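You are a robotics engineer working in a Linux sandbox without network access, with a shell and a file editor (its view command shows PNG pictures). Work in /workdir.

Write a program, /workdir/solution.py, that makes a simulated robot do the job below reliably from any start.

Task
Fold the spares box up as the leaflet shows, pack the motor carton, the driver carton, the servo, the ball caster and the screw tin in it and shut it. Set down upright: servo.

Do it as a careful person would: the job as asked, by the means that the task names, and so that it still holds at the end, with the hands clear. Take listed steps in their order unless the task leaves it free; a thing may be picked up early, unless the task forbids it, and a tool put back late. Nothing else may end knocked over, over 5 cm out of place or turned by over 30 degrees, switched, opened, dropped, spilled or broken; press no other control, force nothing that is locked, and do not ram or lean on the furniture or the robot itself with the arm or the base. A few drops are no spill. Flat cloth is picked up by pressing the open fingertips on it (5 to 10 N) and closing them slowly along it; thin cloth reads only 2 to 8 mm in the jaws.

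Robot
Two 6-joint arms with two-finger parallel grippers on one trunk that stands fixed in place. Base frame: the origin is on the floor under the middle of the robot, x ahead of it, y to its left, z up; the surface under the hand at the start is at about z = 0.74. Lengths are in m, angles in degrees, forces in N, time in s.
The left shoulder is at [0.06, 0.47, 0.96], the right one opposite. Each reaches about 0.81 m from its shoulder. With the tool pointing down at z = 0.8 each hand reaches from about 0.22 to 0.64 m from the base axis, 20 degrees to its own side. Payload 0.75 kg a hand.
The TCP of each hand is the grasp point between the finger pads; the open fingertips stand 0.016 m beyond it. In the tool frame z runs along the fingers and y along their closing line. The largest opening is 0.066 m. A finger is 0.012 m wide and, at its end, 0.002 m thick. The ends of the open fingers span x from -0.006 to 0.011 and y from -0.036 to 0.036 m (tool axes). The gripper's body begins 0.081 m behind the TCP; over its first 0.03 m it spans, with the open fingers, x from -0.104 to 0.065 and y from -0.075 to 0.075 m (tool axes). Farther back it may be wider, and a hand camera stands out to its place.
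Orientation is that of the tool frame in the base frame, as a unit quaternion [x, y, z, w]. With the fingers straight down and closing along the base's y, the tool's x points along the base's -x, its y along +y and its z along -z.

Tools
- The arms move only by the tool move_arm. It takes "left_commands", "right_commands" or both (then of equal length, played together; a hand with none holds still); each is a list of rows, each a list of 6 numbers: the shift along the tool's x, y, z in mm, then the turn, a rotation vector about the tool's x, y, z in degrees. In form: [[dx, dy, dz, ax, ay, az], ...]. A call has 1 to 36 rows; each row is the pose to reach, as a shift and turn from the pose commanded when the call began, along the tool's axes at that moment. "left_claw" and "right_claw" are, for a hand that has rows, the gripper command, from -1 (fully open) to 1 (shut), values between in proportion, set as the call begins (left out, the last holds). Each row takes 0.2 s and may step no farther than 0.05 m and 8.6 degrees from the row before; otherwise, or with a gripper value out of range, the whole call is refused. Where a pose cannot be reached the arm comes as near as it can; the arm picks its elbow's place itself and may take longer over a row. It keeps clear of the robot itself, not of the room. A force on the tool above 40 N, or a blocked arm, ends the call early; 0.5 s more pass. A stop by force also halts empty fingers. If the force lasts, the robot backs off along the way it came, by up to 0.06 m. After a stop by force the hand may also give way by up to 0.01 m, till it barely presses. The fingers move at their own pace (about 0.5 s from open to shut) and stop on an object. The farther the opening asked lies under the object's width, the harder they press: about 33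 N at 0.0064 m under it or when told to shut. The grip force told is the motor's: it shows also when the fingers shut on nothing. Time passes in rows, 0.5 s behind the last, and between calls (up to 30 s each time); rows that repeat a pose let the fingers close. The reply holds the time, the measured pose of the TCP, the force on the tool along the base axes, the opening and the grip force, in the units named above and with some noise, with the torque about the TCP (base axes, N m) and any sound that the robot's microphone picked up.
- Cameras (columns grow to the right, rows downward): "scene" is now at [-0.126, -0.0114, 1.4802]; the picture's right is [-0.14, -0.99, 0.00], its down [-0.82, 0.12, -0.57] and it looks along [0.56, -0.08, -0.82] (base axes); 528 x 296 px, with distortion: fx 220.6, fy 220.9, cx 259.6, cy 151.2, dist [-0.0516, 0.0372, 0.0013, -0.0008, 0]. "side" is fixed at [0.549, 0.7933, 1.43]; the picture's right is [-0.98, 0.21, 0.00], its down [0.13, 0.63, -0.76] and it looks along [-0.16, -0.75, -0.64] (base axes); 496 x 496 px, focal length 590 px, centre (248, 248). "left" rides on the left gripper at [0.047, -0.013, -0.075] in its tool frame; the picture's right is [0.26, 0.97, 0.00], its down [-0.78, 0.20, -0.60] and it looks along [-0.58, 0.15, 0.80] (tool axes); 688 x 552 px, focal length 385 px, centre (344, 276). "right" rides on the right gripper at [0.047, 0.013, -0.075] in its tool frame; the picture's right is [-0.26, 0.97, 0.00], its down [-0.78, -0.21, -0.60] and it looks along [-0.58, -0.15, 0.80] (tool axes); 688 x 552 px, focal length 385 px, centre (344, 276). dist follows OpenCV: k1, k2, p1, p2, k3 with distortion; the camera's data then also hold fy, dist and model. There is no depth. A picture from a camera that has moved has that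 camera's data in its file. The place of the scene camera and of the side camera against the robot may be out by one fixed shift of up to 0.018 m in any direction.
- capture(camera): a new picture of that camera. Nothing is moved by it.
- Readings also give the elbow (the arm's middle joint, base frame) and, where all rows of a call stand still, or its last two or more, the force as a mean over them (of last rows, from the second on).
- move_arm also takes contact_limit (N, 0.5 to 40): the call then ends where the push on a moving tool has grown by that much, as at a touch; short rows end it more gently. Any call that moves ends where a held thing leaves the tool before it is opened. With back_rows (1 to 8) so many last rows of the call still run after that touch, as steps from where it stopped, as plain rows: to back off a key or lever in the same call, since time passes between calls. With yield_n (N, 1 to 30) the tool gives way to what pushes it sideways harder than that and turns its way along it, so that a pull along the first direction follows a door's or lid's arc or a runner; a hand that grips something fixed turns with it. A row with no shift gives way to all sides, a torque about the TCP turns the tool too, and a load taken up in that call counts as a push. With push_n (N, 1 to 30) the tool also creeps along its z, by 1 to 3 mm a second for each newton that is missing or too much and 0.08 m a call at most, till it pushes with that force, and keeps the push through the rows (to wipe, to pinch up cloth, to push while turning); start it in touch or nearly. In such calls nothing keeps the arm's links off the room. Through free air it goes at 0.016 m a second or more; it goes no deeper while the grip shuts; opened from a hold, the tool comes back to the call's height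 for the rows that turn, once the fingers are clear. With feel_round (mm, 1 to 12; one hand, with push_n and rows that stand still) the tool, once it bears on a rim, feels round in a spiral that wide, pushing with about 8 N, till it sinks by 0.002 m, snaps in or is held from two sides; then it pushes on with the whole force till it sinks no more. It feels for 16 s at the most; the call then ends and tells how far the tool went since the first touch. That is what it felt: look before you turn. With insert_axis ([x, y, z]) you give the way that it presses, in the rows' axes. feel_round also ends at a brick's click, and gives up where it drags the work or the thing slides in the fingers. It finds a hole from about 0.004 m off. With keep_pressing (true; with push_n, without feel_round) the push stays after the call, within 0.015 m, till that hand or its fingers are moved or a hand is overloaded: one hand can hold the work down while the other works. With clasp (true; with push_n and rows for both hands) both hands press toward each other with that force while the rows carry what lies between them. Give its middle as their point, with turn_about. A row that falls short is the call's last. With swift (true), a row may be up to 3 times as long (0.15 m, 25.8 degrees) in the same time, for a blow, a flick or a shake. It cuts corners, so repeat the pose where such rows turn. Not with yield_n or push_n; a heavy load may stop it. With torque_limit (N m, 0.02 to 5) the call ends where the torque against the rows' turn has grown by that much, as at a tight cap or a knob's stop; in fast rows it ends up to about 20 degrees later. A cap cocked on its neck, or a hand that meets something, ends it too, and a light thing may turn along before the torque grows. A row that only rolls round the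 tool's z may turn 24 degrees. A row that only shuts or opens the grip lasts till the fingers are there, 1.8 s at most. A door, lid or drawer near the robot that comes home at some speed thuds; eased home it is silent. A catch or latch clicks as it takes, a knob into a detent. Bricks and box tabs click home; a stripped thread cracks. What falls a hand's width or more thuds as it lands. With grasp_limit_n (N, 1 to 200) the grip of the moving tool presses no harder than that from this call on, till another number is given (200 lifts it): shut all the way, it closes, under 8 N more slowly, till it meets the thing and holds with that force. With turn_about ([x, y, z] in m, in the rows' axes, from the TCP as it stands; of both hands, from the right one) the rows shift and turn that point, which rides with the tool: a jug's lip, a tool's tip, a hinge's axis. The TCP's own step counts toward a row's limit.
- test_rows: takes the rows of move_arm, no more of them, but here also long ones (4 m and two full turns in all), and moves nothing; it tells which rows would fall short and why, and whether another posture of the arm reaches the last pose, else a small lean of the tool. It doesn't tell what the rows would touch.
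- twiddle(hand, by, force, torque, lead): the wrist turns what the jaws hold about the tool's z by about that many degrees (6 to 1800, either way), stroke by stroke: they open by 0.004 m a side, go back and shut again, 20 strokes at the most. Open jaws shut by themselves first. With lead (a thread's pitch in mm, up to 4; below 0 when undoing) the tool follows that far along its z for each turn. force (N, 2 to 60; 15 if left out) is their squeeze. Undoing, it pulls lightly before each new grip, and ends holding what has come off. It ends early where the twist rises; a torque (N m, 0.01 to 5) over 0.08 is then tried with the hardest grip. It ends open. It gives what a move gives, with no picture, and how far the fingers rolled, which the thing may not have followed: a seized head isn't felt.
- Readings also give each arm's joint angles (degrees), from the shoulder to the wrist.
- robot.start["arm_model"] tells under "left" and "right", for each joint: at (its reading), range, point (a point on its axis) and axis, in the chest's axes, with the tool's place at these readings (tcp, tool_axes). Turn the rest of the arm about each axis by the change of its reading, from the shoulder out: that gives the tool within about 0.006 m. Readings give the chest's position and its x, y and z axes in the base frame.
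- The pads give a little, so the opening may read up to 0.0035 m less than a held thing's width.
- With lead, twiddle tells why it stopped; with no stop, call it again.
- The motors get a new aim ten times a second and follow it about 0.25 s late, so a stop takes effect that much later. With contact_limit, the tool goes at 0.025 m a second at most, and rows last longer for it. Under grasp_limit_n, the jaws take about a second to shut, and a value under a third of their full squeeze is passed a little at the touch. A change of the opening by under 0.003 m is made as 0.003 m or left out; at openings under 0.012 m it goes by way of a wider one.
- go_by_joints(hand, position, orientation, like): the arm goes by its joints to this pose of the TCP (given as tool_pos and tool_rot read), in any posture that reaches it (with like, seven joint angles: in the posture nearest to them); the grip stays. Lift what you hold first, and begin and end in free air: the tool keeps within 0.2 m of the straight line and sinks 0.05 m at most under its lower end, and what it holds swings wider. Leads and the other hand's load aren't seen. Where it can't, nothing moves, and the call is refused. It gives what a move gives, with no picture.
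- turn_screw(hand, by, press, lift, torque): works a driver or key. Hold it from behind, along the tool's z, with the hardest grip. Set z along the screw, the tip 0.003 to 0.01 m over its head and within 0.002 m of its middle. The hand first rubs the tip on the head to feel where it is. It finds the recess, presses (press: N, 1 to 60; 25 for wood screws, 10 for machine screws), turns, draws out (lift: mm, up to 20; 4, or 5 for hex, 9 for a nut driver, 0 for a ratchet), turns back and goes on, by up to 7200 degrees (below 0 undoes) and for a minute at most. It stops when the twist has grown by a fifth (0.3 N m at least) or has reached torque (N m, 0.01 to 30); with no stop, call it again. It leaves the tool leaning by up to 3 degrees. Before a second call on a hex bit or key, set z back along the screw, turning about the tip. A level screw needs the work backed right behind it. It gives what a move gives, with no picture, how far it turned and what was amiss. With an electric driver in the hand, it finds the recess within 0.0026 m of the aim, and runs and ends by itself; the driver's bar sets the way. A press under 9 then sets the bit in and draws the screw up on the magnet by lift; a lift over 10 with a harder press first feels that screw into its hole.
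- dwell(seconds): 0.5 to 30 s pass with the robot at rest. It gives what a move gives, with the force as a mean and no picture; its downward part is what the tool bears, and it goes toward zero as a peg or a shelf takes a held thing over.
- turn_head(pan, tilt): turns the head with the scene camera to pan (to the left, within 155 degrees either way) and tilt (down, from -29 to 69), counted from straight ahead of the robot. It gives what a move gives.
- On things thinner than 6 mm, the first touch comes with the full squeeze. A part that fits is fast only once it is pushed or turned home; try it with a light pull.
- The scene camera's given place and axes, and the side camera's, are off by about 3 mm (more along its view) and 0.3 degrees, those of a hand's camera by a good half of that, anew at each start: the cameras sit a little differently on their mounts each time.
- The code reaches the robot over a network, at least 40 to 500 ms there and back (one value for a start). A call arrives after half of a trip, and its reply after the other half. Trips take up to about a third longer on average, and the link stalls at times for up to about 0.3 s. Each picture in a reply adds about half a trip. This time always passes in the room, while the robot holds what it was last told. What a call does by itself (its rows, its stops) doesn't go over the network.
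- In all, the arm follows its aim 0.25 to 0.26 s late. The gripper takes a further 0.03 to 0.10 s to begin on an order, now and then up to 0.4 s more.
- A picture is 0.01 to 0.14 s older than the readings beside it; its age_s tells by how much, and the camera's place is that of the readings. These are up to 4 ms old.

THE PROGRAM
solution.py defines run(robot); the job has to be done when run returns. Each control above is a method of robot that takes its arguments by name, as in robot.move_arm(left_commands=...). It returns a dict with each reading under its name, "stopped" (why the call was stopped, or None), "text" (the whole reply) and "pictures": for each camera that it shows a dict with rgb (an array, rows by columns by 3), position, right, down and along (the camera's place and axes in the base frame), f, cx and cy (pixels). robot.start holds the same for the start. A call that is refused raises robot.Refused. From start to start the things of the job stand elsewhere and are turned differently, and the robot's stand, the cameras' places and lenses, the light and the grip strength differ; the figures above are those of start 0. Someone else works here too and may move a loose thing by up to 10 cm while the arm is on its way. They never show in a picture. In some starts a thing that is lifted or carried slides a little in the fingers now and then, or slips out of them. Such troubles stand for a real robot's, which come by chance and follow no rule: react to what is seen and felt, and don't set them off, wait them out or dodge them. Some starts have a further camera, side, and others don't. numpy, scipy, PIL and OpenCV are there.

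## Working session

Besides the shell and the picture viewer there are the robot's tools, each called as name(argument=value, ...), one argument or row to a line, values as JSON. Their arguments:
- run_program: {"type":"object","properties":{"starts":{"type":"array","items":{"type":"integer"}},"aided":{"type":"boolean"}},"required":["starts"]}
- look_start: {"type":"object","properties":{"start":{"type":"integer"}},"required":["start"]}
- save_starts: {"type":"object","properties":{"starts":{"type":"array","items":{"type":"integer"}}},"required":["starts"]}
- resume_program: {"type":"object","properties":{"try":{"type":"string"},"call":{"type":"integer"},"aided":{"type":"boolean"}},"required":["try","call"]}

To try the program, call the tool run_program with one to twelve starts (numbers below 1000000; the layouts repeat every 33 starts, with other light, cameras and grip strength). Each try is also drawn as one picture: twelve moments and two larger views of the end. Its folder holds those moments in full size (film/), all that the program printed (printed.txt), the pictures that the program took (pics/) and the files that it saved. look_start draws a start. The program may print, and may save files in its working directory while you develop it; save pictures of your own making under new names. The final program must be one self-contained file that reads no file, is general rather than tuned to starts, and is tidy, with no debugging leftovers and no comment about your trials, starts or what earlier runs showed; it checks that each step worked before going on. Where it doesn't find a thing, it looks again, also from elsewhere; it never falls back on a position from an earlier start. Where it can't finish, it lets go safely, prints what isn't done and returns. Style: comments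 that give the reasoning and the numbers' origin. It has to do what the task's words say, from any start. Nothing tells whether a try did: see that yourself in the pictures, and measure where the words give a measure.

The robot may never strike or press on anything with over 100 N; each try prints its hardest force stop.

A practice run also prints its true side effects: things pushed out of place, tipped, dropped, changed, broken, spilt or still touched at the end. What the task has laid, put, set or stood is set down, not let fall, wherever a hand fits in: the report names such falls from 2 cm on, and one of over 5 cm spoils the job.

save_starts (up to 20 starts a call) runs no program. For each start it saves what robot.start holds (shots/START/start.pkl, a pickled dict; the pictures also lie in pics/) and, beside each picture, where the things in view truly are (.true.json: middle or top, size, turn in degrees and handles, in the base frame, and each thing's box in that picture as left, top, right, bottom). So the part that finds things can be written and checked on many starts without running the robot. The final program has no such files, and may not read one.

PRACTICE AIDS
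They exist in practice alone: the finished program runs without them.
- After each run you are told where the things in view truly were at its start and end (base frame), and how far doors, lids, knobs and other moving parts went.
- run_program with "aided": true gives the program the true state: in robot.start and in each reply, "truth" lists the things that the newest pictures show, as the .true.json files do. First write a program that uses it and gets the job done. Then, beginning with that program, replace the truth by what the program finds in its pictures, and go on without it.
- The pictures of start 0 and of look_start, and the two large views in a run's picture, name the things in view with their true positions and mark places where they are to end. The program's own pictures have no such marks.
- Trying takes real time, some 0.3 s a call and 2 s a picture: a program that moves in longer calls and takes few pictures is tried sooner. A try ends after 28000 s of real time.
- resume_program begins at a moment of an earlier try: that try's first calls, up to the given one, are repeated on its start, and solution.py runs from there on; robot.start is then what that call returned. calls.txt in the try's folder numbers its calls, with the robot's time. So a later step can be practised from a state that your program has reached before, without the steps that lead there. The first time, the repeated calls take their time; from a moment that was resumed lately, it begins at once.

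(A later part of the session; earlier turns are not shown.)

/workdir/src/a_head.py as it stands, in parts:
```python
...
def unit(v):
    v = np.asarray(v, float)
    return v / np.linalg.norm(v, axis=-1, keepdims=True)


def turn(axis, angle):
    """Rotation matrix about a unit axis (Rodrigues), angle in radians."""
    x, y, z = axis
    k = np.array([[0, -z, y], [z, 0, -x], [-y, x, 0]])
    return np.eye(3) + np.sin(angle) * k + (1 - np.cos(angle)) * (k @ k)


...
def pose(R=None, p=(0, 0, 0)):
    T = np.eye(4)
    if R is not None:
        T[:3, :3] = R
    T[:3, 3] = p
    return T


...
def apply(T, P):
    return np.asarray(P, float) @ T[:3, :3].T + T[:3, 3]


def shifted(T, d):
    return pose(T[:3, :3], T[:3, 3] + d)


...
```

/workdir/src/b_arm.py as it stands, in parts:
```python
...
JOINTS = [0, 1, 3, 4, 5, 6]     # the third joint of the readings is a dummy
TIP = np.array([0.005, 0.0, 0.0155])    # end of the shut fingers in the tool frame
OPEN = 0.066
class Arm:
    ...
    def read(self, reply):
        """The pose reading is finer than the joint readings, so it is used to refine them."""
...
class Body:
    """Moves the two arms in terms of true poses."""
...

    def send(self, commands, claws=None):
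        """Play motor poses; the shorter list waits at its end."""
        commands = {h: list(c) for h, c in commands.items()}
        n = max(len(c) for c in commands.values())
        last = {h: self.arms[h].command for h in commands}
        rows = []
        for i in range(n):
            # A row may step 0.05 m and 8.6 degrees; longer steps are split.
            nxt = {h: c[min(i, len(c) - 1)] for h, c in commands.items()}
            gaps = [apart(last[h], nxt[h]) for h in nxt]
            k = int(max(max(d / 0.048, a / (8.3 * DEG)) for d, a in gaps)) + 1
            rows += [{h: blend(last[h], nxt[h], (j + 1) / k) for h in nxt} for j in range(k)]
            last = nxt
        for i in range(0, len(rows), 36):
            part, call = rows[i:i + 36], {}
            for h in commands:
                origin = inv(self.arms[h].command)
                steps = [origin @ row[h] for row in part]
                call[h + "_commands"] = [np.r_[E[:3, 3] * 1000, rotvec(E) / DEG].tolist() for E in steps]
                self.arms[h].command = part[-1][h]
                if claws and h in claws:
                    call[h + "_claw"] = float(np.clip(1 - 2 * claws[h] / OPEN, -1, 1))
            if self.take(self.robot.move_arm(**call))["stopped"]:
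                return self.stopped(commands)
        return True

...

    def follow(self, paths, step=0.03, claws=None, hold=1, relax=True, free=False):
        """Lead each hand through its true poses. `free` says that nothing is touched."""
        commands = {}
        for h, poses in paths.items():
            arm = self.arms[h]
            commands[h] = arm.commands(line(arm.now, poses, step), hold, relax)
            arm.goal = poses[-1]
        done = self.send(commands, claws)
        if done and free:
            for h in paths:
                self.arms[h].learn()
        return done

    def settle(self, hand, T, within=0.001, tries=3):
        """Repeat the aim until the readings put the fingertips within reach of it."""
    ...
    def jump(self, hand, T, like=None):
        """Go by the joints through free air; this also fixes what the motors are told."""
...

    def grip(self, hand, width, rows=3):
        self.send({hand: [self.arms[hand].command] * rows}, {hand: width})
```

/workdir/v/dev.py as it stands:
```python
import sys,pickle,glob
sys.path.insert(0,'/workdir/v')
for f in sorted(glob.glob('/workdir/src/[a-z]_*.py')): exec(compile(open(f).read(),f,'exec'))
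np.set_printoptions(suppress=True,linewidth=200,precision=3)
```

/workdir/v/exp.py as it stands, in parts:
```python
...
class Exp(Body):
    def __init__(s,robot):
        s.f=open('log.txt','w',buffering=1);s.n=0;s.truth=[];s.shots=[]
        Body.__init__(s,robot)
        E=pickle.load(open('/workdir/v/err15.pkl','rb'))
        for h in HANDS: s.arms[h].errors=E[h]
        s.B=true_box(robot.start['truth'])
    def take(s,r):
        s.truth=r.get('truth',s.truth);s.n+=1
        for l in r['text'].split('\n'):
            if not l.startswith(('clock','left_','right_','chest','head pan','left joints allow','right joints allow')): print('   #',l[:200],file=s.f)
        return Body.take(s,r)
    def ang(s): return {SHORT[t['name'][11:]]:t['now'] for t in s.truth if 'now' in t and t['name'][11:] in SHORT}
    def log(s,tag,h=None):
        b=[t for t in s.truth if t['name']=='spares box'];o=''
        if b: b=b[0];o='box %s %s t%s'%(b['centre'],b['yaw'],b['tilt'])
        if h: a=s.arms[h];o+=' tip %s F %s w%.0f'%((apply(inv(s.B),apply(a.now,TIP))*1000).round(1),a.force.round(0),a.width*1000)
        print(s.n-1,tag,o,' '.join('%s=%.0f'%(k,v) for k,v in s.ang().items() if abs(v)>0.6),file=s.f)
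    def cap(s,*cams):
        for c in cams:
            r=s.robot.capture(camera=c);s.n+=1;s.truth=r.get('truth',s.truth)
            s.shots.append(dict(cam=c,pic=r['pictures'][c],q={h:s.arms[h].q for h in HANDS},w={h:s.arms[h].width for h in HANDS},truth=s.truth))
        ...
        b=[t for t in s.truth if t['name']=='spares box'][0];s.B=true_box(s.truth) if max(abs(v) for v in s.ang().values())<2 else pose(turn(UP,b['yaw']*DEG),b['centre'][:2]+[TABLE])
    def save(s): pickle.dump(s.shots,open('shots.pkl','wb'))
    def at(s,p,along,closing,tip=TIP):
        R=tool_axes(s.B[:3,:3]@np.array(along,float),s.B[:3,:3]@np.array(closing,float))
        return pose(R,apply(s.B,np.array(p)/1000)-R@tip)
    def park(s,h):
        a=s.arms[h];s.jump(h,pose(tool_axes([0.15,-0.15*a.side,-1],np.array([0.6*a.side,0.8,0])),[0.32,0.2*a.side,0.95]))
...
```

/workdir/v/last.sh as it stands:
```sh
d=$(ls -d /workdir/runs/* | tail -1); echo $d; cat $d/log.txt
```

View /workdir/start0/pics/000_side.png

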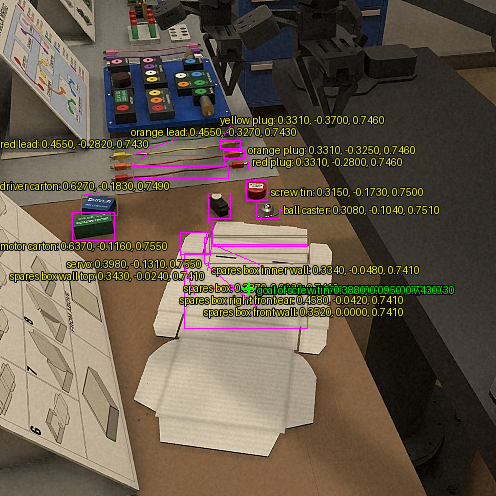

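```bash
cd /workdir; cat runs/010_start15/log.txt | head -60; ls runs/010_start15 runs/010_start15/* | head -60; python3 -c "
import json;d=json.load(open('shots/15/pics/000_scene.true.json'))
for t in (d if isinstance(d,list) else d['things']): print(t)
" | cut -c1-400
```

```text
3 start box [0.398, 0.004, 0.741] 11.0 t0 
7 pin box [0.428, 0.06, 0.741] 9.0 t0 tip [ 49.7 120.7   4.6] F [-12.   8.  25.] w0 
10 A down s=-7.6 z=1.4 F[-8. -9.  6.] box [0.428, 0.06, 0.741] 9.0 t0 
11 A push s=-1.1 z=1.1 F[ -7. -14.  11.] box [0.428, 0.06, 0.741] 9.0 t0 
12 A push s=8.7 z=1.1 F[-12. -21.  13.] box [0.428, 0.063, 0.741] 5.0 t0 
14 A lift s=9.0 z=1.4 F[ -2. -12.  -5.] box [0.428, 0.063, 0.741] 5.0 t0 
15 A lift s=9.4 z=2.7 F[  9.  -0. -11.] box [0.428, 0.063, 0.741] 5.0 t0 nFE=1
16 A lift s=19.6 z=15.4 F[-1. -2. -8.] box [0.428, 0.063, 0.741] 5.0 t0 
18 A off s=-25.8 z=87.3 F[ 5.  4. -2.] box [0.428, 0.063, 0.741] 5.0 t0 
21 B down s=-7.5 z=1.2 F[-7. -9. 10.] box [0.428, 0.063, 0.741] 5.0 t0 
22 B push s=-1.5 z=1.0 F[-10. -21.  15.] box [0.428, 0.063, 0.741] 5.0 t0 
   # stops so far: 1, the hardest at 40 N
   # stopped in row 4 (right hand): the force on the tool passed its limit at 40 N (the readings are from after the stop); the commanded pose is now the measured one
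23 B push s=0.7 z=1.4 F[2. 3. 1.] box [0.43, 0.065, 0.741] 4.0 t0 
   # stops so far: 1, the hardest at 40 N
25 B lift s=16.3 z=5.2 F[ -7. -10.   4.] box [0.431, 0.075, 0.741] 1.0 t0 nFE=4
   # stops so far: 1, the hardest at 40 N
26 B lift s=20.3 z=16.7 F[-1. -2. -9.] box [0.431, 0.076, 0.741] 1.0 t0 nFE=1
   # stops so far: 1, the hardest at 40 N
27 B lift s=20.9 z=23.4 F[  8.   6. -10.] box [0.431, 0.076, 0.741] 1.0 t0 nFE=1
   # stops so far: 1, the hardest at 40 N
29 B off s=-26.8 z=94.2 F[ 1. -0. -4.] box [0.431, 0.076, 0.741] 1.0 t0 nFE=1
   # stops so far: 1, the hardest at 40 N
   # stops so far: 1, the hardest at 40 N
   # stops so far: 1, the hardest at 40 N
   # stops so far: 1, the hardest at 40 N
   # stops so far: 1, the hardest at 40 N
34 C down s=-6.0 z=7.2 F[-10.  -7.   7.] box [0.431, 0.076, 0.741] 1.0 t0 
   # stops so far: 1, the hardest at 40 N
35 C push s=4.8 z=6.1 F[-11.  -7.   6.] box [0.431, 0.076, 0.741] 1.0 t0 
   # stops so far: 1, the hardest at 40 N
36 C push s=17.4 z=6.9 F[-10.  -7.   6.] box [0.431, 0.076, 0.741] 1.0 t0 
   # stops so far: 1, the hardest at 40 N
38 C lift s=17.7 z=6.0 F[-6. -4.  2.] box [0.431, 0.076, 0.741] 1.0 t0 
   # stops so far: 1, the hardest at 40 N
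39 C lift s=19.9 z=16.3 F[  7.   3. -10.] box [0.431, 0.076, 0.741] 1.0 t0 
   # stops so far: 1, the hardest at 40 N
40 C lift s=21.1 z=24.0 F[ 14.   8. -10.] box [0.431, 0.076, 0.741] 1.0 t0 
   # stops so far: 1, the hardest at 40 N
42 C off s=-25.4 z=95.6 F[-0. -1. -2.] box [0.431, 0.076, 0.741] 1.0 t0 
   # stops so far: 1, the hardest at 40 N
   # stops so far: 1, the hardest at 40 N
   # stops so far: 1, the hardest at 40 N
   # stops so far: 1, the hardest at 40 N
   # stops so far: 1, the hardest at 40 N
47 D down s=-6.3 z=4.3 F[ -6. -12.   3.] box [0.431, 0.076, 0.741] 1.0 t0 nFE=1
   # stops so far: 1, the hardest at 40 N
48 D push s=4.3 z=5.0 F[ -8. -20.   5.] box [0.431, 0.076, 0.741] 1.0 t0 nFE=1
   # stops so far: 1, the hardest at 40 N
49 D push s=29.2 z=6.6 F[ -8. -15.   6.] box [0.432, 0.077, 0.741] 2.0 t0 nFE=1
   # stops so far: 1, the hardest at 40 N
51 D lift s=31.8 z=6.8 F[ -7. -18.   3.] box [0.432, 0.077, 0.741] 2.0 t0 nFE=1
   # stops so far: 1, the hardest at 40 N
52 D lift s=32.7 z=7.2 F[ -6. -16.   2.] box [0.432, 0.077, 0.741] 2.0 t0 nFE=1
   # stops so far: 1, the hardest at 40 N
53 D lift s=35.3 z=23.4 F[ 0. -1. -8.] box [0.432, 0.077, 0.741] 2.0 t0 nFE=1
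   # stops so far: 1, the hardest at 40 N
55 D off s=-24.7 z=95.6 F[-0.  2. -1.] box [0.432, 0.077, 0.741] 2.0 t0 nFE=1
runs/010_start15/calls.txt
runs/010_start15/film.png
runs/010_start15/log.txt
runs/010_start15/printed.txt
runs/010_start15/shots.pkl
runs/010_start15/solution.py

runs/010_start15:
calls.txt
film
film.png
log.txt
pics
printed.txt
shots.pkl
solution.py

runs/010_start15/film:
00_0s.png
01_6s.png
02_21s.png
03_27s.png
04_40s.png
05_46s.png
06_57s.png
07_63s.png
08_74s.png
09_79s.png
10_90s.png
11_95s.png

runs/010_start15/pics:
000_left.json
000_left.png
000_right.json
000_right.png
000_scene.json
000_scene.png
000_side.json
000_side.png
017_right.json
017_right.png
022_right.json
022_right.png
031_right.json
031_right.png
036_right.json
036_right.png
047_right.json
047_right.png
052_right.json
052_right.png
064_right.json
064_right.png
069_right.json
069_right.png
{'name': 'spares box', 'centre': [0.398, 0.004, 0.741], 'size': [0.183, 0.153, 0.003], 'yaw': 11.0, 'tilt': 0, 'foot_top_z': [0.74, 0.743], 'box': [188, 168, 239, 217]}
{'name': 'motor carton', 'centre': [0.591, -0.226, 0.755], 'size': [0.07, 0.03, 0.03], 'yaw': -20.0, 'tilt': 0, 'foot_top_z': [0.74, 0.77], 'box': [250, 137, 256, 151]}
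{'name': 'spares box inside', 'top': [0.398, 0.006, 0.743], 'size': [0.156, 0.116], 'yaw': 11.0}
{'name': 'driver carton', 'centre': [0.447, -0.222, 0.749], 'size': [0.055, 0.042, 0.018], 'yaw': -128.0, 'tilt': 0, 'foot_top_z': [0.74, 0.758], 'box': [254, 161, 269, 173]}
{'name': 'servo', 'centre': [0.388, -0.228, 0.755], 'size': [0.054, 0.02, 0.031], 'yaw': -94.0, 'tilt': 0, 'foot_top_z': [0.74, 0.771], 'box': [260, 172, 274, 181]}
{'name': 'ball caster', 'centre': [0.555, -0.151, 0.751], 'size': [0.046, 0.026, 0.022], 'yaw': -4.0, 'tilt': 0, 'foot_top_z': [0.74, 0.762], 'box': [237, 151, 243, 159]}
{'name': 'screw tin', 'centre': [0.309, -0.207, 0.75], 'size': [0.042, 0.042, 0.02], 'yaw': -152.0, 'tilt': 0, 'foot_top_z': [0.74, 0.76], 'box': [263, 188, 274, 200]}
{'name': 'spares box back wall', 'centre': [0.38, 0.102, 0.741], 'moves': 'turns', 'axis': [0.98, 0.19, 0.0], 'pivot': [0.384, 0.08, 0.741], 'now': -0.0, 'shut_open': [90.0, 0.0], 'box': [177, 181, 202, 223]}
{'name': 'spares box left side', 'centre': [0.286, -0.017, 0.741], 'moves': 'turns', 'axis': [-0.19, 0.98, 0.0], 'pivot': [0.309, -0.012, 0.741], 'now': 0.0, 'shut_open': [90.0, 0.0], 'box': [203, 201, 244, 227]}
{'name': 'spares box left back ear', 'centre': [0.268, 0.08, 0.741], 'handles': [[0.274, 0.101, 0.741]], 'moves': 'turns', 'axis': [0.98, 0.19, 0.0], 'pivot': [0.272, 0.055, 0.741], 'now': 0.0, 'shut_open': [90.0, 0.0], 'box': [189, 218, 206, 231]}
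{'name': 'spares box front wall', 'centre': [0.417, -0.093, 0.741], 'moves': 'turns', 'axis': [-0.98, -0.19, 0.0], 'pivot': [0.413, -0.071, 0.741], 'now': -0.0, 'shut_open': [90.0, 0.0], 'box': [222, 164, 250, 201]}
{'name': 'spares box right side', 'centre': [0.511, 0.026, 0.741], 'moves': 'turns', 'axis': [0.19, -0.98, 0.0], 'pivot': [0.488, 0.021, 0.741], 'now': 0.0, 'shut_open': [90.0, 0.0], 'box': [186, 161, 220, 181]}
{'name': 'spares box left front ear', 'centre': [0.305, -0.117, 0.741], 'handles': [[0.318, -0.137, 0.741]], 'moves': 'turns', 'axis': [-0.98, -0.19, 0.0], 'pivot': [0.299, -0.089, 0.741], 'now': -0.0, 'shut_open': [90.0, 0.0], 'box': [239, 195, 255, 209]}
{'name': 'spares box lid', 'centre': [0.363, 0.194, 0.741], 'moves': 'turns', 'axis': [0.98, 0.19, 0.0], 'pivot': [0.376, 0.124, 0.741], 'now': 0.0, 'shut_open': [90.0, 0.0], 'box': [142, 186, 190, 241]}
{'name': 'spares box right back ear', 'centre': [0.492, 0.123, 0.741], 'handles': [[0.485, 0.14, 0.741]], 'moves': 'turns', 'axis': [0.98, 0.19, 0.0], 'pivot': [0.498, 0.098, 0.741], 'now': 0.0, 'shut_open': [90.0, 0.0], 'box': [175, 174, 189, 185]}
{'name': 'spares box wall top', 'centre': [0.422, -0.119, 0.741], 'moves': 'turns', 'axis': [-0.98, -0.19, 0.0], 'pivot': [0.421, -0.115, 0.741], 'now': -0.0, 'shut_open': [90.0, 0.0], 'box': [232, 164, 250, 195]}
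```

```bash
cd /workdir; python3 - <<'E'
import re
s=open('src/b_arm.py').read()
s=s.replace("def send(self, commands, claws=None):","def send(self, commands, claws=None, **extra):")
s=s.replace("part, call = rows[i:i + 36], {}","part, call = rows[i:i + 36], dict(extra)")
s=s.replace("hold=1, relax=True, free=False):","hold=1, relax=True, free=False, **extra):")
s=s.replace("done = self.send(commands, claws)","done = self.send(commands, claws, **extra)")
s=s.replace("""    def grip(self, hand, width, rows=3):
        self.send({hand: [self.arms[hand].command] * rows}, {hand: width})""","""    def grip(self, hand, width, rows=3, **extra):
        self.send({hand: [self.arms[hand].command] * rows}, {hand: width}, **extra)""")
open('src/b_arm.py','w').write(s)
s=open('v/exp.py').read()
s=s.replace("'right joints allow')","'right joints allow','stops so far')")
s+='''
def about(T,p,axis,ang):
    R=turn(unit(axis),ang); return pose(R,p-R@p)@T
'''
open('v/exp.py','w').write(s)
E
cat > solution.py <<'E'
import sys; sys.path.insert(0,'/workdir/v')
from exp import *
def run(robot):
    e=Exp(robot); e.park('left'); e.park('right'); e.take(robot.turn_head(pan=35,tilt=52)); e.cap('scene'); e.log('start')
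    def pinch(name,h,H,az,L,sgn,press=10,limit=4,roll=45):
        a=e.arms[h]; d=np.array([np.cos(az*DEG),np.sin(az*DEG),0]); H=np.array(H,float)
        w=(L+10)/1000; tilt=2.6/(L+10)
        along=-UP*np.cos(tilt)-d*np.sin(tilt)
        tin=np.array([0.005,-sgn*w/2,0.0155]); tout=np.array([0.005,sgn*w/2,0.0155])
        Q=lambda z:e.at(H-6*d+[0,0,z],along,sgn*d,tip=tin)
        def lg(t):
            T=inv(e.B)@a.now; ww=a.width/2
            i=apply(T,[0.005,-sgn*ww,0.0155])*1000-H; o=apply(T,[0.005,sgn*ww,0.0155])*1000-H
            e.log('%s %s in(%.1f,%.1f) out(%.1f,%.1f) F%s w%.1f g%.1f'%(name,t,i@d,i[2],o@d,o[2],a.force.round(),a.width*1000,e.reply[h+'_grip_force']))
        e.jump(h,Q(90))
        e.follow({h:[Q(14)]},claws={h:w},free=True,grasp_limit_n=200); e.settle(h,Q(10)); lg('above')
        e.follow({h:[Q(2)]},step=0.004,relax=False); lg('down')
        e.follow({h:[Q(4-press)]},step=0.004,relax=False); lg('press')
        e.grip(h,0,rows=6,grasp_limit_n=limit); lg('shut')
        e.cap(h)
        ax=e.B[:3,:3]@np.cross(d,UP); p=apply(a.now,[0.005,-sgn*a.width/2,0.0155]); T0=a.now
        for r in (4,8,15,25,35,roll):
            e.follow({h:[shifted(about(T0,p,ax,r*DEG),-UP*press/1000*0.8)]},step=0.004,relax=False); lg('roll%d'%r)
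        e.cap(h)
        e.grip(h,0.066,grasp_limit_n=200); lg('open')
        e.follow({h:[shifted(a.now,UP*0.08)]}); lg('off'); e.take(robot.dwell(seconds=5)); lg('later')
    pinch('fW','left',[87,200,0],0,37.7,1)
    pinch('flap','left',[0,265,0],90,37,1)
    e.cap('scene','side')
    e.save()
E
```

```text
(no output)
```

run_program(
  starts=[15],
  aided=true,
)

```text
start 15: the program ran to its end; ended at 78 s after 42 calls; force stops 1, the hardest at 44 N; side effects: none; picture: runs/011_start15/film.png
truly, at the start (base frame, m): spares box middle [0.398, 0.004, 0.741], turned 11.0 degrees; motor carton middle [0.591, -0.226, 0.755], turned -20.0 degrees; spares box inside top [0.398, 0.006, 0.743], turned 11.0 degrees; driver carton middle [0.447, -0.222, 0.749], turned -128.0 degrees; servo middle [0.388, -0.228, 0.755], turned -94.0 degrees; ball caster middle [0.555, -0.151, 0.751], turned -4.0 degrees; screw tin middle [0.309, -0.207, 0.75], turned -152.0 degrees; spares box back wall middle [0.38, 0.102, 0.741], turned to -0.0 degrees (shut 90.0, open 0.0); spares box left side middle [0.286, -0.017, 0.741], turned to 0.0 degrees (shut 90.0, open 0.0); spares box left back ear middle [0.268, 0.08, 0.741], turned to 0.0 degrees (shut 90.0, open 0.0); spares box front wall middle [0.417, -0.093, 0.741], turned to -0.0 degrees (shut 90.0, open 0.0); spares box right side middle [0.511, 0.026, 0.741], turned to 0.0 degrees (shut 90.0, open 0.0); spares box left front ear middle [0.305, -0.117, 0.741], turned to -0.0 degrees (shut 90.0, open 0.0); spares box lid middle [0.363, 0.194, 0.741], turned to 0.0 degrees (shut 90.0, open 0.0); spares box right back ear middle [0.492, 0.123, 0.741], turned to 0.0 degrees (shut 90.0, open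 0.0); spares box wall top middle [0.422, -0.119, 0.741], turned to -0.0 degrees (shut 90.0, open 0.0)
truly, at the end (base frame, m): spares box middle [0.404, 0.011, 0.742], turned 9.0 degrees; motor carton middle [0.591, -0.226, 0.755], turned -20.0 degrees; spares box inside top [0.404, 0.013, 0.743], turned 9.0 degrees; driver carton middle [0.447, -0.222, 0.749], turned -128.0 degrees; servo middle [0.388, -0.228, 0.755], turned -94.0 degrees; ball caster middle [0.555, -0.151, 0.751], turned -4.0 degrees; screw tin middle [0.309, -0.207, 0.75], turned -152.0 degrees; spares box lid flap middle [0.359, 0.291, 0.742], turned to 1.1 degrees (shut 90.0, open 0.0); spares box lid middle [0.373, 0.202, 0.741], turned to 0.2 degrees (shut 90.0, open 0.0); spares box left lid wing middle [0.27, 0.189, 0.742], turned to 1.0 degrees (shut 90.0, open 0.0); spares box right lid wing middle [0.475, 0.222, 0.742], turned to 0.4 degrees (shut 90.0, open 0.0); spares box back wall middle [0.388, 0.109, 0.742], turned to -0.2 degrees (shut 90.0, open 0.0); spares box left back ear middle [0.276, 0.091, 0.742], turned to 0.2 degrees (shut 90.0, open 0.0); spares box right back ear middle [0.501, 0.127, 0.742], turned to 0.2 degrees (shut 90.0, open 0.0); spares box left front ear middle [0.307, -0.107, 0.742], turned to 0.2 degrees (shut 90.0, open 0.0); spares box inner wall middle [0.428, -0.137, 0.742], turned to 0.0 degrees (shut 90.0, open 0.0)
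truly, parts that move: spares box back wall turns from 90 (shut) to 0 (open) degrees: -0 at the start, -0.3 to -0 on the way, -0.2 at the end; spares box left side turns from 90 (shut) to 0 (open) degrees: 0 at the start, 0 to 0 on the way, 0 at the end; spares box left back ear turns from 90 (shut) to 0 (open) degrees: 0 at the start, 0 to 0.2 on the way, 0.2 at the end; spares box front wall turns from 90 (shut) to 0 (open) degrees: -0 at the start, -0 to -0 on the way, -0 at the end; spares box right side turns from 90 (shut) to 0 (open) degrees: 0 at the start, 0 to 0 on the way, 0 at the end; spares box left front ear turns from 90 (shut) to 0 (open) degrees: -0 at the start, -0 to 0.2 on the way, 0.2 at the end; spares box lid turns from 90 (shut) to 0 (open) degrees: 0 at the start, 0 to 0.2 on the way, 0.2 at the end; spares box right back ear turns from 90 (shut) to 0 (open) degrees: 0 at the start, 0 to 0.2 on the way, 0.2 at the end
stopped: stopped in row 1 (left hand): the force on the tool passed its limit at 44 N (the readings are from after the stop); the commanded pose is now the measured one
```

```bash
cd /workdir; sh v/last.sh
```

```text
/workdir/runs/011_start15
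4 start box [0.398, 0.004, 0.741] 11.0 t0 
8 fW above in(-5.9,9.2) out(42.1,6.6) F[-3.  1. -2.] w48.1 g0.1 box [0.398, 0.004, 0.741] 11.0 t0 
9 fW down in(-5.4,3.6) out(42.8,1.1) F[-7.  4.  8.] w48.3 g0.6 box [0.398, 0.004, 0.742] 11.0 t0 
10 fW press in(-5.1,3.3) out(43.6,0.9) F[-9.  7. 20.] w48.8 g2.8 box [0.399, 0.004, 0.742] 11.0 t0 
11 fW shut in(-4.4,3.2) out(44.5,0.7) F[-9.  7. 20.] w49.0 g2.7 box [0.399, 0.004, 0.742] 11.0 t0 
13 fW roll4 in(5.3,4.1) out(36.4,5.2) F[-0. -0. -0.] w31.1 g0.1 box [0.405, 0.002, 0.742] 9.0 t0 
14 fW roll8 in(21.7,4.0) out(21.7,4.0) F[ 7. -6.  1.] w0.0 g2.4 box [0.408, 0.004, 0.742] 8.0 t0 
15 fW roll15 in(21.3,3.9) out(21.3,3.9) F[12. -9. -4.] w0.0 g3.2 box [0.408, 0.005, 0.742] 8.0 t0 
16 fW roll25 in(19.4,4.0) out(19.4,4.0) F[11. -8. -6.] w0.0 g3.1 box [0.408, 0.006, 0.741] 8.0 t0 
17 fW roll35 in(15.7,5.8) out(15.7,5.8) F[10. -8. -8.] w0.0 g2.7 box [0.407, 0.006, 0.742] 9.0 t0 
18 fW roll45 in(14.5,10.8) out(14.5,10.8) F[ 3. -1.  4.] w0.0 g3.0 box [0.407, 0.006, 0.742] 9.0 t0 
20 fW open in(2.0,4.4) out(47.5,48.7) F[ 2.  4. 15.] w63.5 g0.1 box [0.402, 0.004, 0.742] 9.0 t0 
21 fW off in(1.2,81.9) out(48.6,127.8) F[ 4. -4. -2.] w66.0 g0.1 box [0.4, 0.004, 0.742] 10.0 t0 
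22 fW later in(1.2,82.0) out(48.4,128.0) F[ 5. -5. -2.] w66.0 g0.1 box [0.4, 0.004, 0.742] 10.0 t0 
26 flap above in(-5.3,9.7) out(41.5,7.2) F[-2.  1. -0.] w46.9 g0.1 box [0.4, 0.004, 0.742] 10.0 t0 
27 flap down in(-6.9,3.7) out(40.1,1.0) F[-5.  5. 11.] w47.1 g0.5 box [0.4, 0.004, 0.742] 10.0 t0 
28 flap press in(-7.9,3.5) out(40.1,0.7) F[-11.   8.  36.] w48.1 g3.4 box [0.4, 0.004, 0.742] 10.0 t0 
29 flap shut in(-8.0,3.5) out(40.2,0.6) F[-11.   8.  37.] w48.3 g4.5 box [0.4, 0.004, 0.742] 10.0 t0 
31 flap roll4 in(-9.3,3.3) out(34.4,3.4) F[-8.  6. 22.] w43.7 g12.8 box [0.401, 0.002, 0.742] 9.0 t0 flap=1
32 flap roll8 in(-4.8,3.6) out(20.5,5.2) F[-6.  2. 14.] w25.3 g0.8 box [0.402, 0.007, 0.742] 9.0 t0 
33 flap roll15 in(9.5,4.0) out(9.5,4.0) F[-1.  0.  8.] w0.0 g0.4 box [0.4, 0.019, 0.742] 9.0 t0 
34 flap roll25 in(13.2,4.4) out(13.2,4.4) F[-9.  8.  6.] w0.0 g0.1 box [0.4, 0.021, 0.742] 10.0 t0 
35 flap roll35 in(11.8,7.5) out(11.8,7.5) F[-8.  8.  4.] w0.0 g0.0 box [0.4, 0.021, 0.742] 10.0 t0 
36 flap roll45 in(10.0,10.3) out(10.0,10.3) F[-8.  8.  5.] w0.0 g0.0 box [0.4, 0.021, 0.742] 10.0 t0 
   # stopped in row 1 (left hand): the force on the tool passed its limit at 44 N (the readings are from after the stop); the commanded pose is now the measured one
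38 flap open in(0.4,11.5) out(28.3,37.4) F[-8. 10. 11.] w38.0 g0.0 box [0.404, 0.011, 0.742] 9.0 t0 flap=1 nW=1
39 flap off in(-1.6,93.3) out(26.5,119.0) F[ 1. -0. -3.] w38.0 g0.0 box [0.404, 0.011, 0.742] 9.0 t0 flap=1 nW=1
40 flap later in(-1.9,93.8) out(26.1,119.4) F[ 0. -0. -2.] w38.0 g0.0 box [0.404, 0.011, 0.742] 9.0 t0 flap=1 nW=1
```

```bash
cd /workdir; sed -i 's/^TIP = np.array(\[0.005, 0.0, 0.0155\])/TIP = np.array([0.005, 0.0, 0.016])/' src/b_arm.py; python3 - <<'E'
s=open('v/exp.py').read()
s=s.replace("s.shots=[]\n","s.shots=[];s.rec=[]\n")
s=s.replace("        return Body.take(s,r)\n","""        Body.take(s,r)
        s.rec.append({h:dict(q=a.q.copy(),cmd=a.command.copy(),F=np.array(r[h+'_contact_force']),M=np.array(r[h+'_moment']),mF=r.get(h+'_mean force'),stop=r.get('stopped')) for h,a in s.arms.items()})
        return r
""")
s=s.replace("def save(s): pickle.dump(s.shots,open('shots.pkl','wb'))","def save(s): pickle.dump(s.shots,open('shots.pkl','wb'));pickle.dump(s.rec,open('rec.pkl','wb'))")
open('v/exp.py','w').write(s)
E
cat > solution.py <<'E'
import sys; sys.path.insert(0,'/workdir/v')
from exp import *
def run(robot):
    e=Exp(robot); e.park('left'); e.park('right'); e.take(robot.turn_head(pan=35,tilt=52)); e.cap('scene'); e.log('start')
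    def pinch(name,h,H,az,L,sgn,press=6,limit=4,roll=45):
        a=e.arms[h]; d=np.array([np.cos(az*DEG),np.sin(az*DEG),0]); H=np.array(H,float)
        w=(L+10)/1000; tilt=1.7/(L+10)
        along=-UP*np.cos(tilt)-d*np.sin(tilt)
        tin=np.array([0.005,-sgn*w/2,0.016])
        Q=lambda z:e.at(H-6*d+[0,0,z],along,sgn*d,tip=tin)
        def lg(t):
            T=inv(e.B)@a.now; ww=a.width/2
            i=apply(T,[0.005,-sgn*ww,0.016])*1000-H; o=apply(T,[0.005,sgn*ww,0.016])*1000-H
            e.log('%s %s in(%.1f,%.1f) out(%.1f,%.1f) F%s w%.1f g%.1f'%(name,t,i@d,i[2],o@d,o[2],a.force.round(),a.width*1000,e.reply[h+'_grip_force']))
        e.jump(h,Q(90))
        e.follow({h:[Q(14)]},claws={h:w},free=True,grasp_limit_n=200); e.settle(h,Q(10)); lg('above')
        e.follow({h:[Q(2)]},step=0.004,relax=False); lg('down')
        e.follow({h:[Q(3-press)]},step=0.004,relax=False); lg('press')
        e.grip(h,0,rows=6,grasp_limit_n=limit); lg('shut')
        e.grip(h,0,rows=6); lg('shut')
        e.cap(h)
        ax=e.B[:3,:3]@np.cross(d,UP); p=apply(a.now,[0.005,-sgn*a.width/2,0.016]); T0=a.now
        for r in (2,4,8,15,25,35,roll):
            e.follow({h:[shifted(about(T0,p,ax,r*DEG),-UP*press/1000)]},step=0.004,relax=False); lg('roll%d'%r)
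            if a.width<0.02: break
        e.cap(h)
        e.follow({h:[shifted(a.now,UP*0.004)]},claws={h:0.066},grasp_limit_n=200); lg('open')
        e.follow({h:[shifted(a.now,UP*0.08)]}); lg('off'); e.take(robot.dwell(seconds=5)); lg('later')
    pinch('fW','left',[87,200,0],0,37.7,1)
    pinch('flap','left',[0,265,0],90,37,1,press=4)
    e.cap('scene','side')
    e.save()
E
```

```text
(no output)
```

run_program(
  starts=[15],
  aided=true,
)

```text
start 15: the program ran to its end; ended at 74 s after 40 calls; force stops 0; side effects: none; picture: runs/012_start15/film.png
truly, at the start (base frame, m): spares box middle [0.398, 0.004, 0.741], turned 11.0 degrees; motor carton middle [0.591, -0.226, 0.755], turned -20.0 degrees; spares box inside top [0.398, 0.006, 0.743], turned 11.0 degrees; driver carton middle [0.447, -0.222, 0.749], turned -128.0 degrees; servo middle [0.388, -0.228, 0.755], turned -94.0 degrees; ball caster middle [0.555, -0.151, 0.751], turned -4.0 degrees; screw tin middle [0.309, -0.207, 0.75], turned -152.0 degrees; spares box back wall middle [0.38, 0.102, 0.741], turned to -0.0 degrees (shut 90.0, open 0.0); spares box left side middle [0.286, -0.017, 0.741], turned to 0.0 degrees (shut 90.0, open 0.0); spares box left back ear middle [0.268, 0.08, 0.741], turned to 0.0 degrees (shut 90.0, open 0.0); spares box front wall middle [0.417, -0.093, 0.741], turned to -0.0 degrees (shut 90.0, open 0.0); spares box right side middle [0.511, 0.026, 0.741], turned to 0.0 degrees (shut 90.0, open 0.0); spares box left front ear middle [0.305, -0.117, 0.741], turned to -0.0 degrees (shut 90.0, open 0.0); spares box lid middle [0.363, 0.194, 0.741], turned to 0.0 degrees (shut 90.0, open 0.0); spares box right back ear middle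 [0.492, 0.123, 0.741], turned to 0.0 degrees (shut 90.0, open 0.0); spares box wall top middle [0.422, -0.119, 0.741], turned to -0.0 degrees (shut 90.0, open 0.0)
truly, at the end (base frame, m): spares box middle [0.411, -0.014, 0.742], turned 12.0 degrees; motor carton middle [0.591, -0.226, 0.755], turned -20.0 degrees; spares box inside top [0.41, -0.013, 0.743], turned 12.0 degrees; driver carton middle [0.447, -0.222, 0.749], turned -128.0 degrees; servo middle [0.388, -0.228, 0.755], turned -94.0 degrees; ball caster middle [0.555, -0.151, 0.751], turned -4.0 degrees; screw tin middle [0.309, -0.207, 0.75], turned -152.0 degrees; spares box lid flap middle [0.353, 0.263, 0.742], turned to 0.9 degrees (shut 90.0, open 0.0); spares box lid middle [0.372, 0.175, 0.742], turned to -0.0 degrees (shut 90.0, open 0.0); spares box right lid wing middle [0.473, 0.199, 0.742], turned to 1.0 degrees (shut 90.0, open 0.0); spares box left lid wing middle [0.269, 0.157, 0.742], turned to 0.3 degrees (shut 90.0, open 0.0); spares box back wall middle [0.391, 0.083, 0.742], turned to -0.0 degrees (shut 90.0, open 0.0); spares box left front ear middle [0.32, -0.137, 0.742], turned to 0.0 degrees (shut 90.0, open 0.0); spares box right back ear middle [0.502, 0.105, 0.742], turned to 0.0 degrees (shut 90.0, open 0.0); spares box inner wall middle [0.441, -0.162, 0.742], turned to -0.0 degrees (shut 90.0, open 0.0); red plug middle [0.281, -0.33, 0.746], turned -90.0 degrees
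truly, parts that move: spares box back wall turns from 90 (shut) to 0 (open) degrees: -0 at the start, -0.1 to -0 on the way, -0 at the end; spares box left side turns from 90 (shut) to 0 (open) degrees: 0 at the start, 0 to 0 on the way, 0 at the end; spares box left back ear turns from 90 (shut) to 0 (open) degrees: 0 at the start, 0 to 0 on the way, -0 at the end; spares box front wall turns from 90 (shut) to 0 (open) degrees: -0 at the start, -0 to -0 on the way, -0 at the end; spares box right side turns from 90 (shut) to 0 (open) degrees: 0 at the start, 0 to 0 on the way, 0 at the end; spares box left front ear turns from 90 (shut) to 0 (open) degrees: -0 at the start, -0 to -0 on the way, 0 at the end; spares box lid turns from 90 (shut) to 0 (open) degrees: 0 at the start, 0 to 0.1 on the way, -0 at the end; spares box right back ear turns from 90 (shut) to 0 (open) degrees: 0 at the start, 0 to 0 on the way, 0 at the end
```

```bash
cd /workdir; sh v/last.sh
```

```text
/workdir/runs/012_start15
4 start box [0.398, 0.004, 0.741] 11.0 t0 
9 fW above in(-5.3,9.8) out(42.7,8.2) F[ 4. -3. -1.] w48.1 g0.0 box [0.398, 0.004, 0.741] 11.0 t0 
10 fW down in(-6.4,3.1) out(41.9,1.3) F[ 4. -2. 12.] w48.3 g1.3 box [0.398, 0.004, 0.742] 11.0 t0 
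11 fW press in(-5.9,2.7) out(43.1,1.2) F[ 3. -2. 20.] w49.0 g3.6 box [0.399, 0.004, 0.742] 11.0 t0 
12 fW shut in(-5.8,2.7) out(42.9,1.3) F[ 1. -1. 20.] w48.8 g2.5 box [0.399, 0.004, 0.742] 11.0 t0 
13 fW shut in(-5.0,2.9) out(38.9,1.4) F[-6.  3. 18.] w43.9 g5.0 box [0.4, 0.004, 0.742] 11.0 t0 
15 fW roll2 in(-3.7,3.4) out(40.2,3.9) F[ 9. -4.  2.] w43.9 g4.5 box [0.4, 0.004, 0.742] 10.0 t0 fW=1
16 fW roll4 in(-2.0,2.9) out(35.3,4.4) F[-0. -1. 19.] w37.3 g2.5 box [0.402, 0.003, 0.742] 10.0 t0 fW=1
17 fW roll8 in(9.2,3.6) out(25.0,5.4) F[ 6. -5. -4.] w15.9 g0.5 box [0.408, 0.004, 0.742] 9.0 t0 fW=1
19 fW open in(-14.6,3.8) out(50.8,11.6) F[ 2. -2. -1.] w65.8 g0.3 box [0.402, 0.001, 0.742] 12.0 t0 fW=1
20 fW off in(-14.5,81.0) out(50.8,88.7) F[ 2.  1. -3.] w65.8 g0.1 box [0.402, 0.001, 0.742] 12.0 t0 fW=1
21 fW later in(-14.7,82.0) out(50.6,89.8) F[ 0.  1. -3.] w65.8 g0.1 box [0.402, 0.001, 0.742] 12.0 t0 fW=1
25 flap above in(-5.3,10.1) out(41.4,8.4) F[-2.  2.  0.] w46.7 g0.1 box [0.402, 0.001, 0.742] 12.0 t0 fW=1
26 flap down in(-7.4,3.1) out(39.2,1.1) F[-9.  4.  8.] w46.7 g0.0 box [0.402, 0.001, 0.742] 12.0 t0 fW=1
27 flap press in(-7.7,3.0) out(38.8,0.8) F[-6.  4. 15.] w46.5 g0.0 box [0.402, 0.001, 0.742] 11.0 t0 fW=1
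28 flap shut in(-6.4,2.9) out(33.4,1.0) F[-6.  4. 14.] w39.8 g4.0 box [0.403, 0.002, 0.742] 12.0 t0 fW=1
29 flap shut in(-6.4,2.9) out(33.4,1.1) F[-5.  4. 15.] w39.8 g4.0 box [0.403, 0.002, 0.742] 12.0 t0 fW=1
31 flap roll2 in(-7.6,3.1) out(32.1,2.6) F[-12.   9.  14.] w39.8 g3.6 box [0.403, 0.0, 0.742] 11.0 t0 flap=3 fW=1
32 flap roll4 in(-7.8,3.1) out(32.0,4.0) F[-12.   8.  15.] w39.8 g3.3 box [0.403, 0.0, 0.742] 11.0 t0 flap=5 fW=1
33 flap roll8 in(-3.9,3.4) out(22.5,5.7) F[-6.  2. 10.] w26.5 g0.4 box [0.403, 0.004, 0.742] 11.0 t0 flap=1 fW=1
34 flap roll15 in(11.0,3.6) out(11.0,3.6) F[-8.  5.  5.] w0.0 g25.9 box [0.402, 0.013, 0.741] 11.0 t0 fW=1
36 flap open in(-21.9,3.4) out(42.2,16.9) F[ 4. -3.  4.] w65.5 g0.1 box [0.411, -0.014, 0.742] 12.0 t0 flap=1 fW=1
37 flap off in(-22.6,81.4) out(42.0,94.9) F[ 1.  0. -3.] w66.0 g0.0 box [0.411, -0.014, 0.742] 12.0 t0 flap=1 fW=1
38 flap later in(-23.1,82.3) out(41.6,95.6) F[ 0. -1. -2.] w66.0 g0.2 box [0.411, -0.014, 0.742] 12.0 t0 flap=1 fW=1
```

```bash
cd /workdir; ls runs/012_start15/pics; python3 - <<'E'
import cv2,glob
fs=sorted(glob.glob('runs/012_start15/pics/0[1-9]*_left.png'))
print(fs)
ims=[cv2.resize(cv2.imread(f)[150:450,150:550],None,fx=2,fy=2,interpolation=cv2.INTER_CUBIC) for f in fs[:4]]
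import numpy as np
cv2.imwrite('v/a.png',np.vstack([np.hstack(ims[:2]),np.hstack(ims[2:4])]))
E
```

```text
000_left.json
000_left.png
000_right.json
000_right.png
000_scene.json
000_scene.png
000_side.json
000_side.png
005_scene.json
005_scene.png
017_left.json
017_left.png
022_left.json
022_left.png
038_left.json
038_left.png
044_left.json
044_left.png
050_scene.json
050_scene.png
051_side.json
051_side.png
['runs/012_start15/pics/017_left.png', 'runs/012_start15/pics/022_left.png', 'runs/012_start15/pics/038_left.png', 'runs/012_start15/pics/044_left.png']
```

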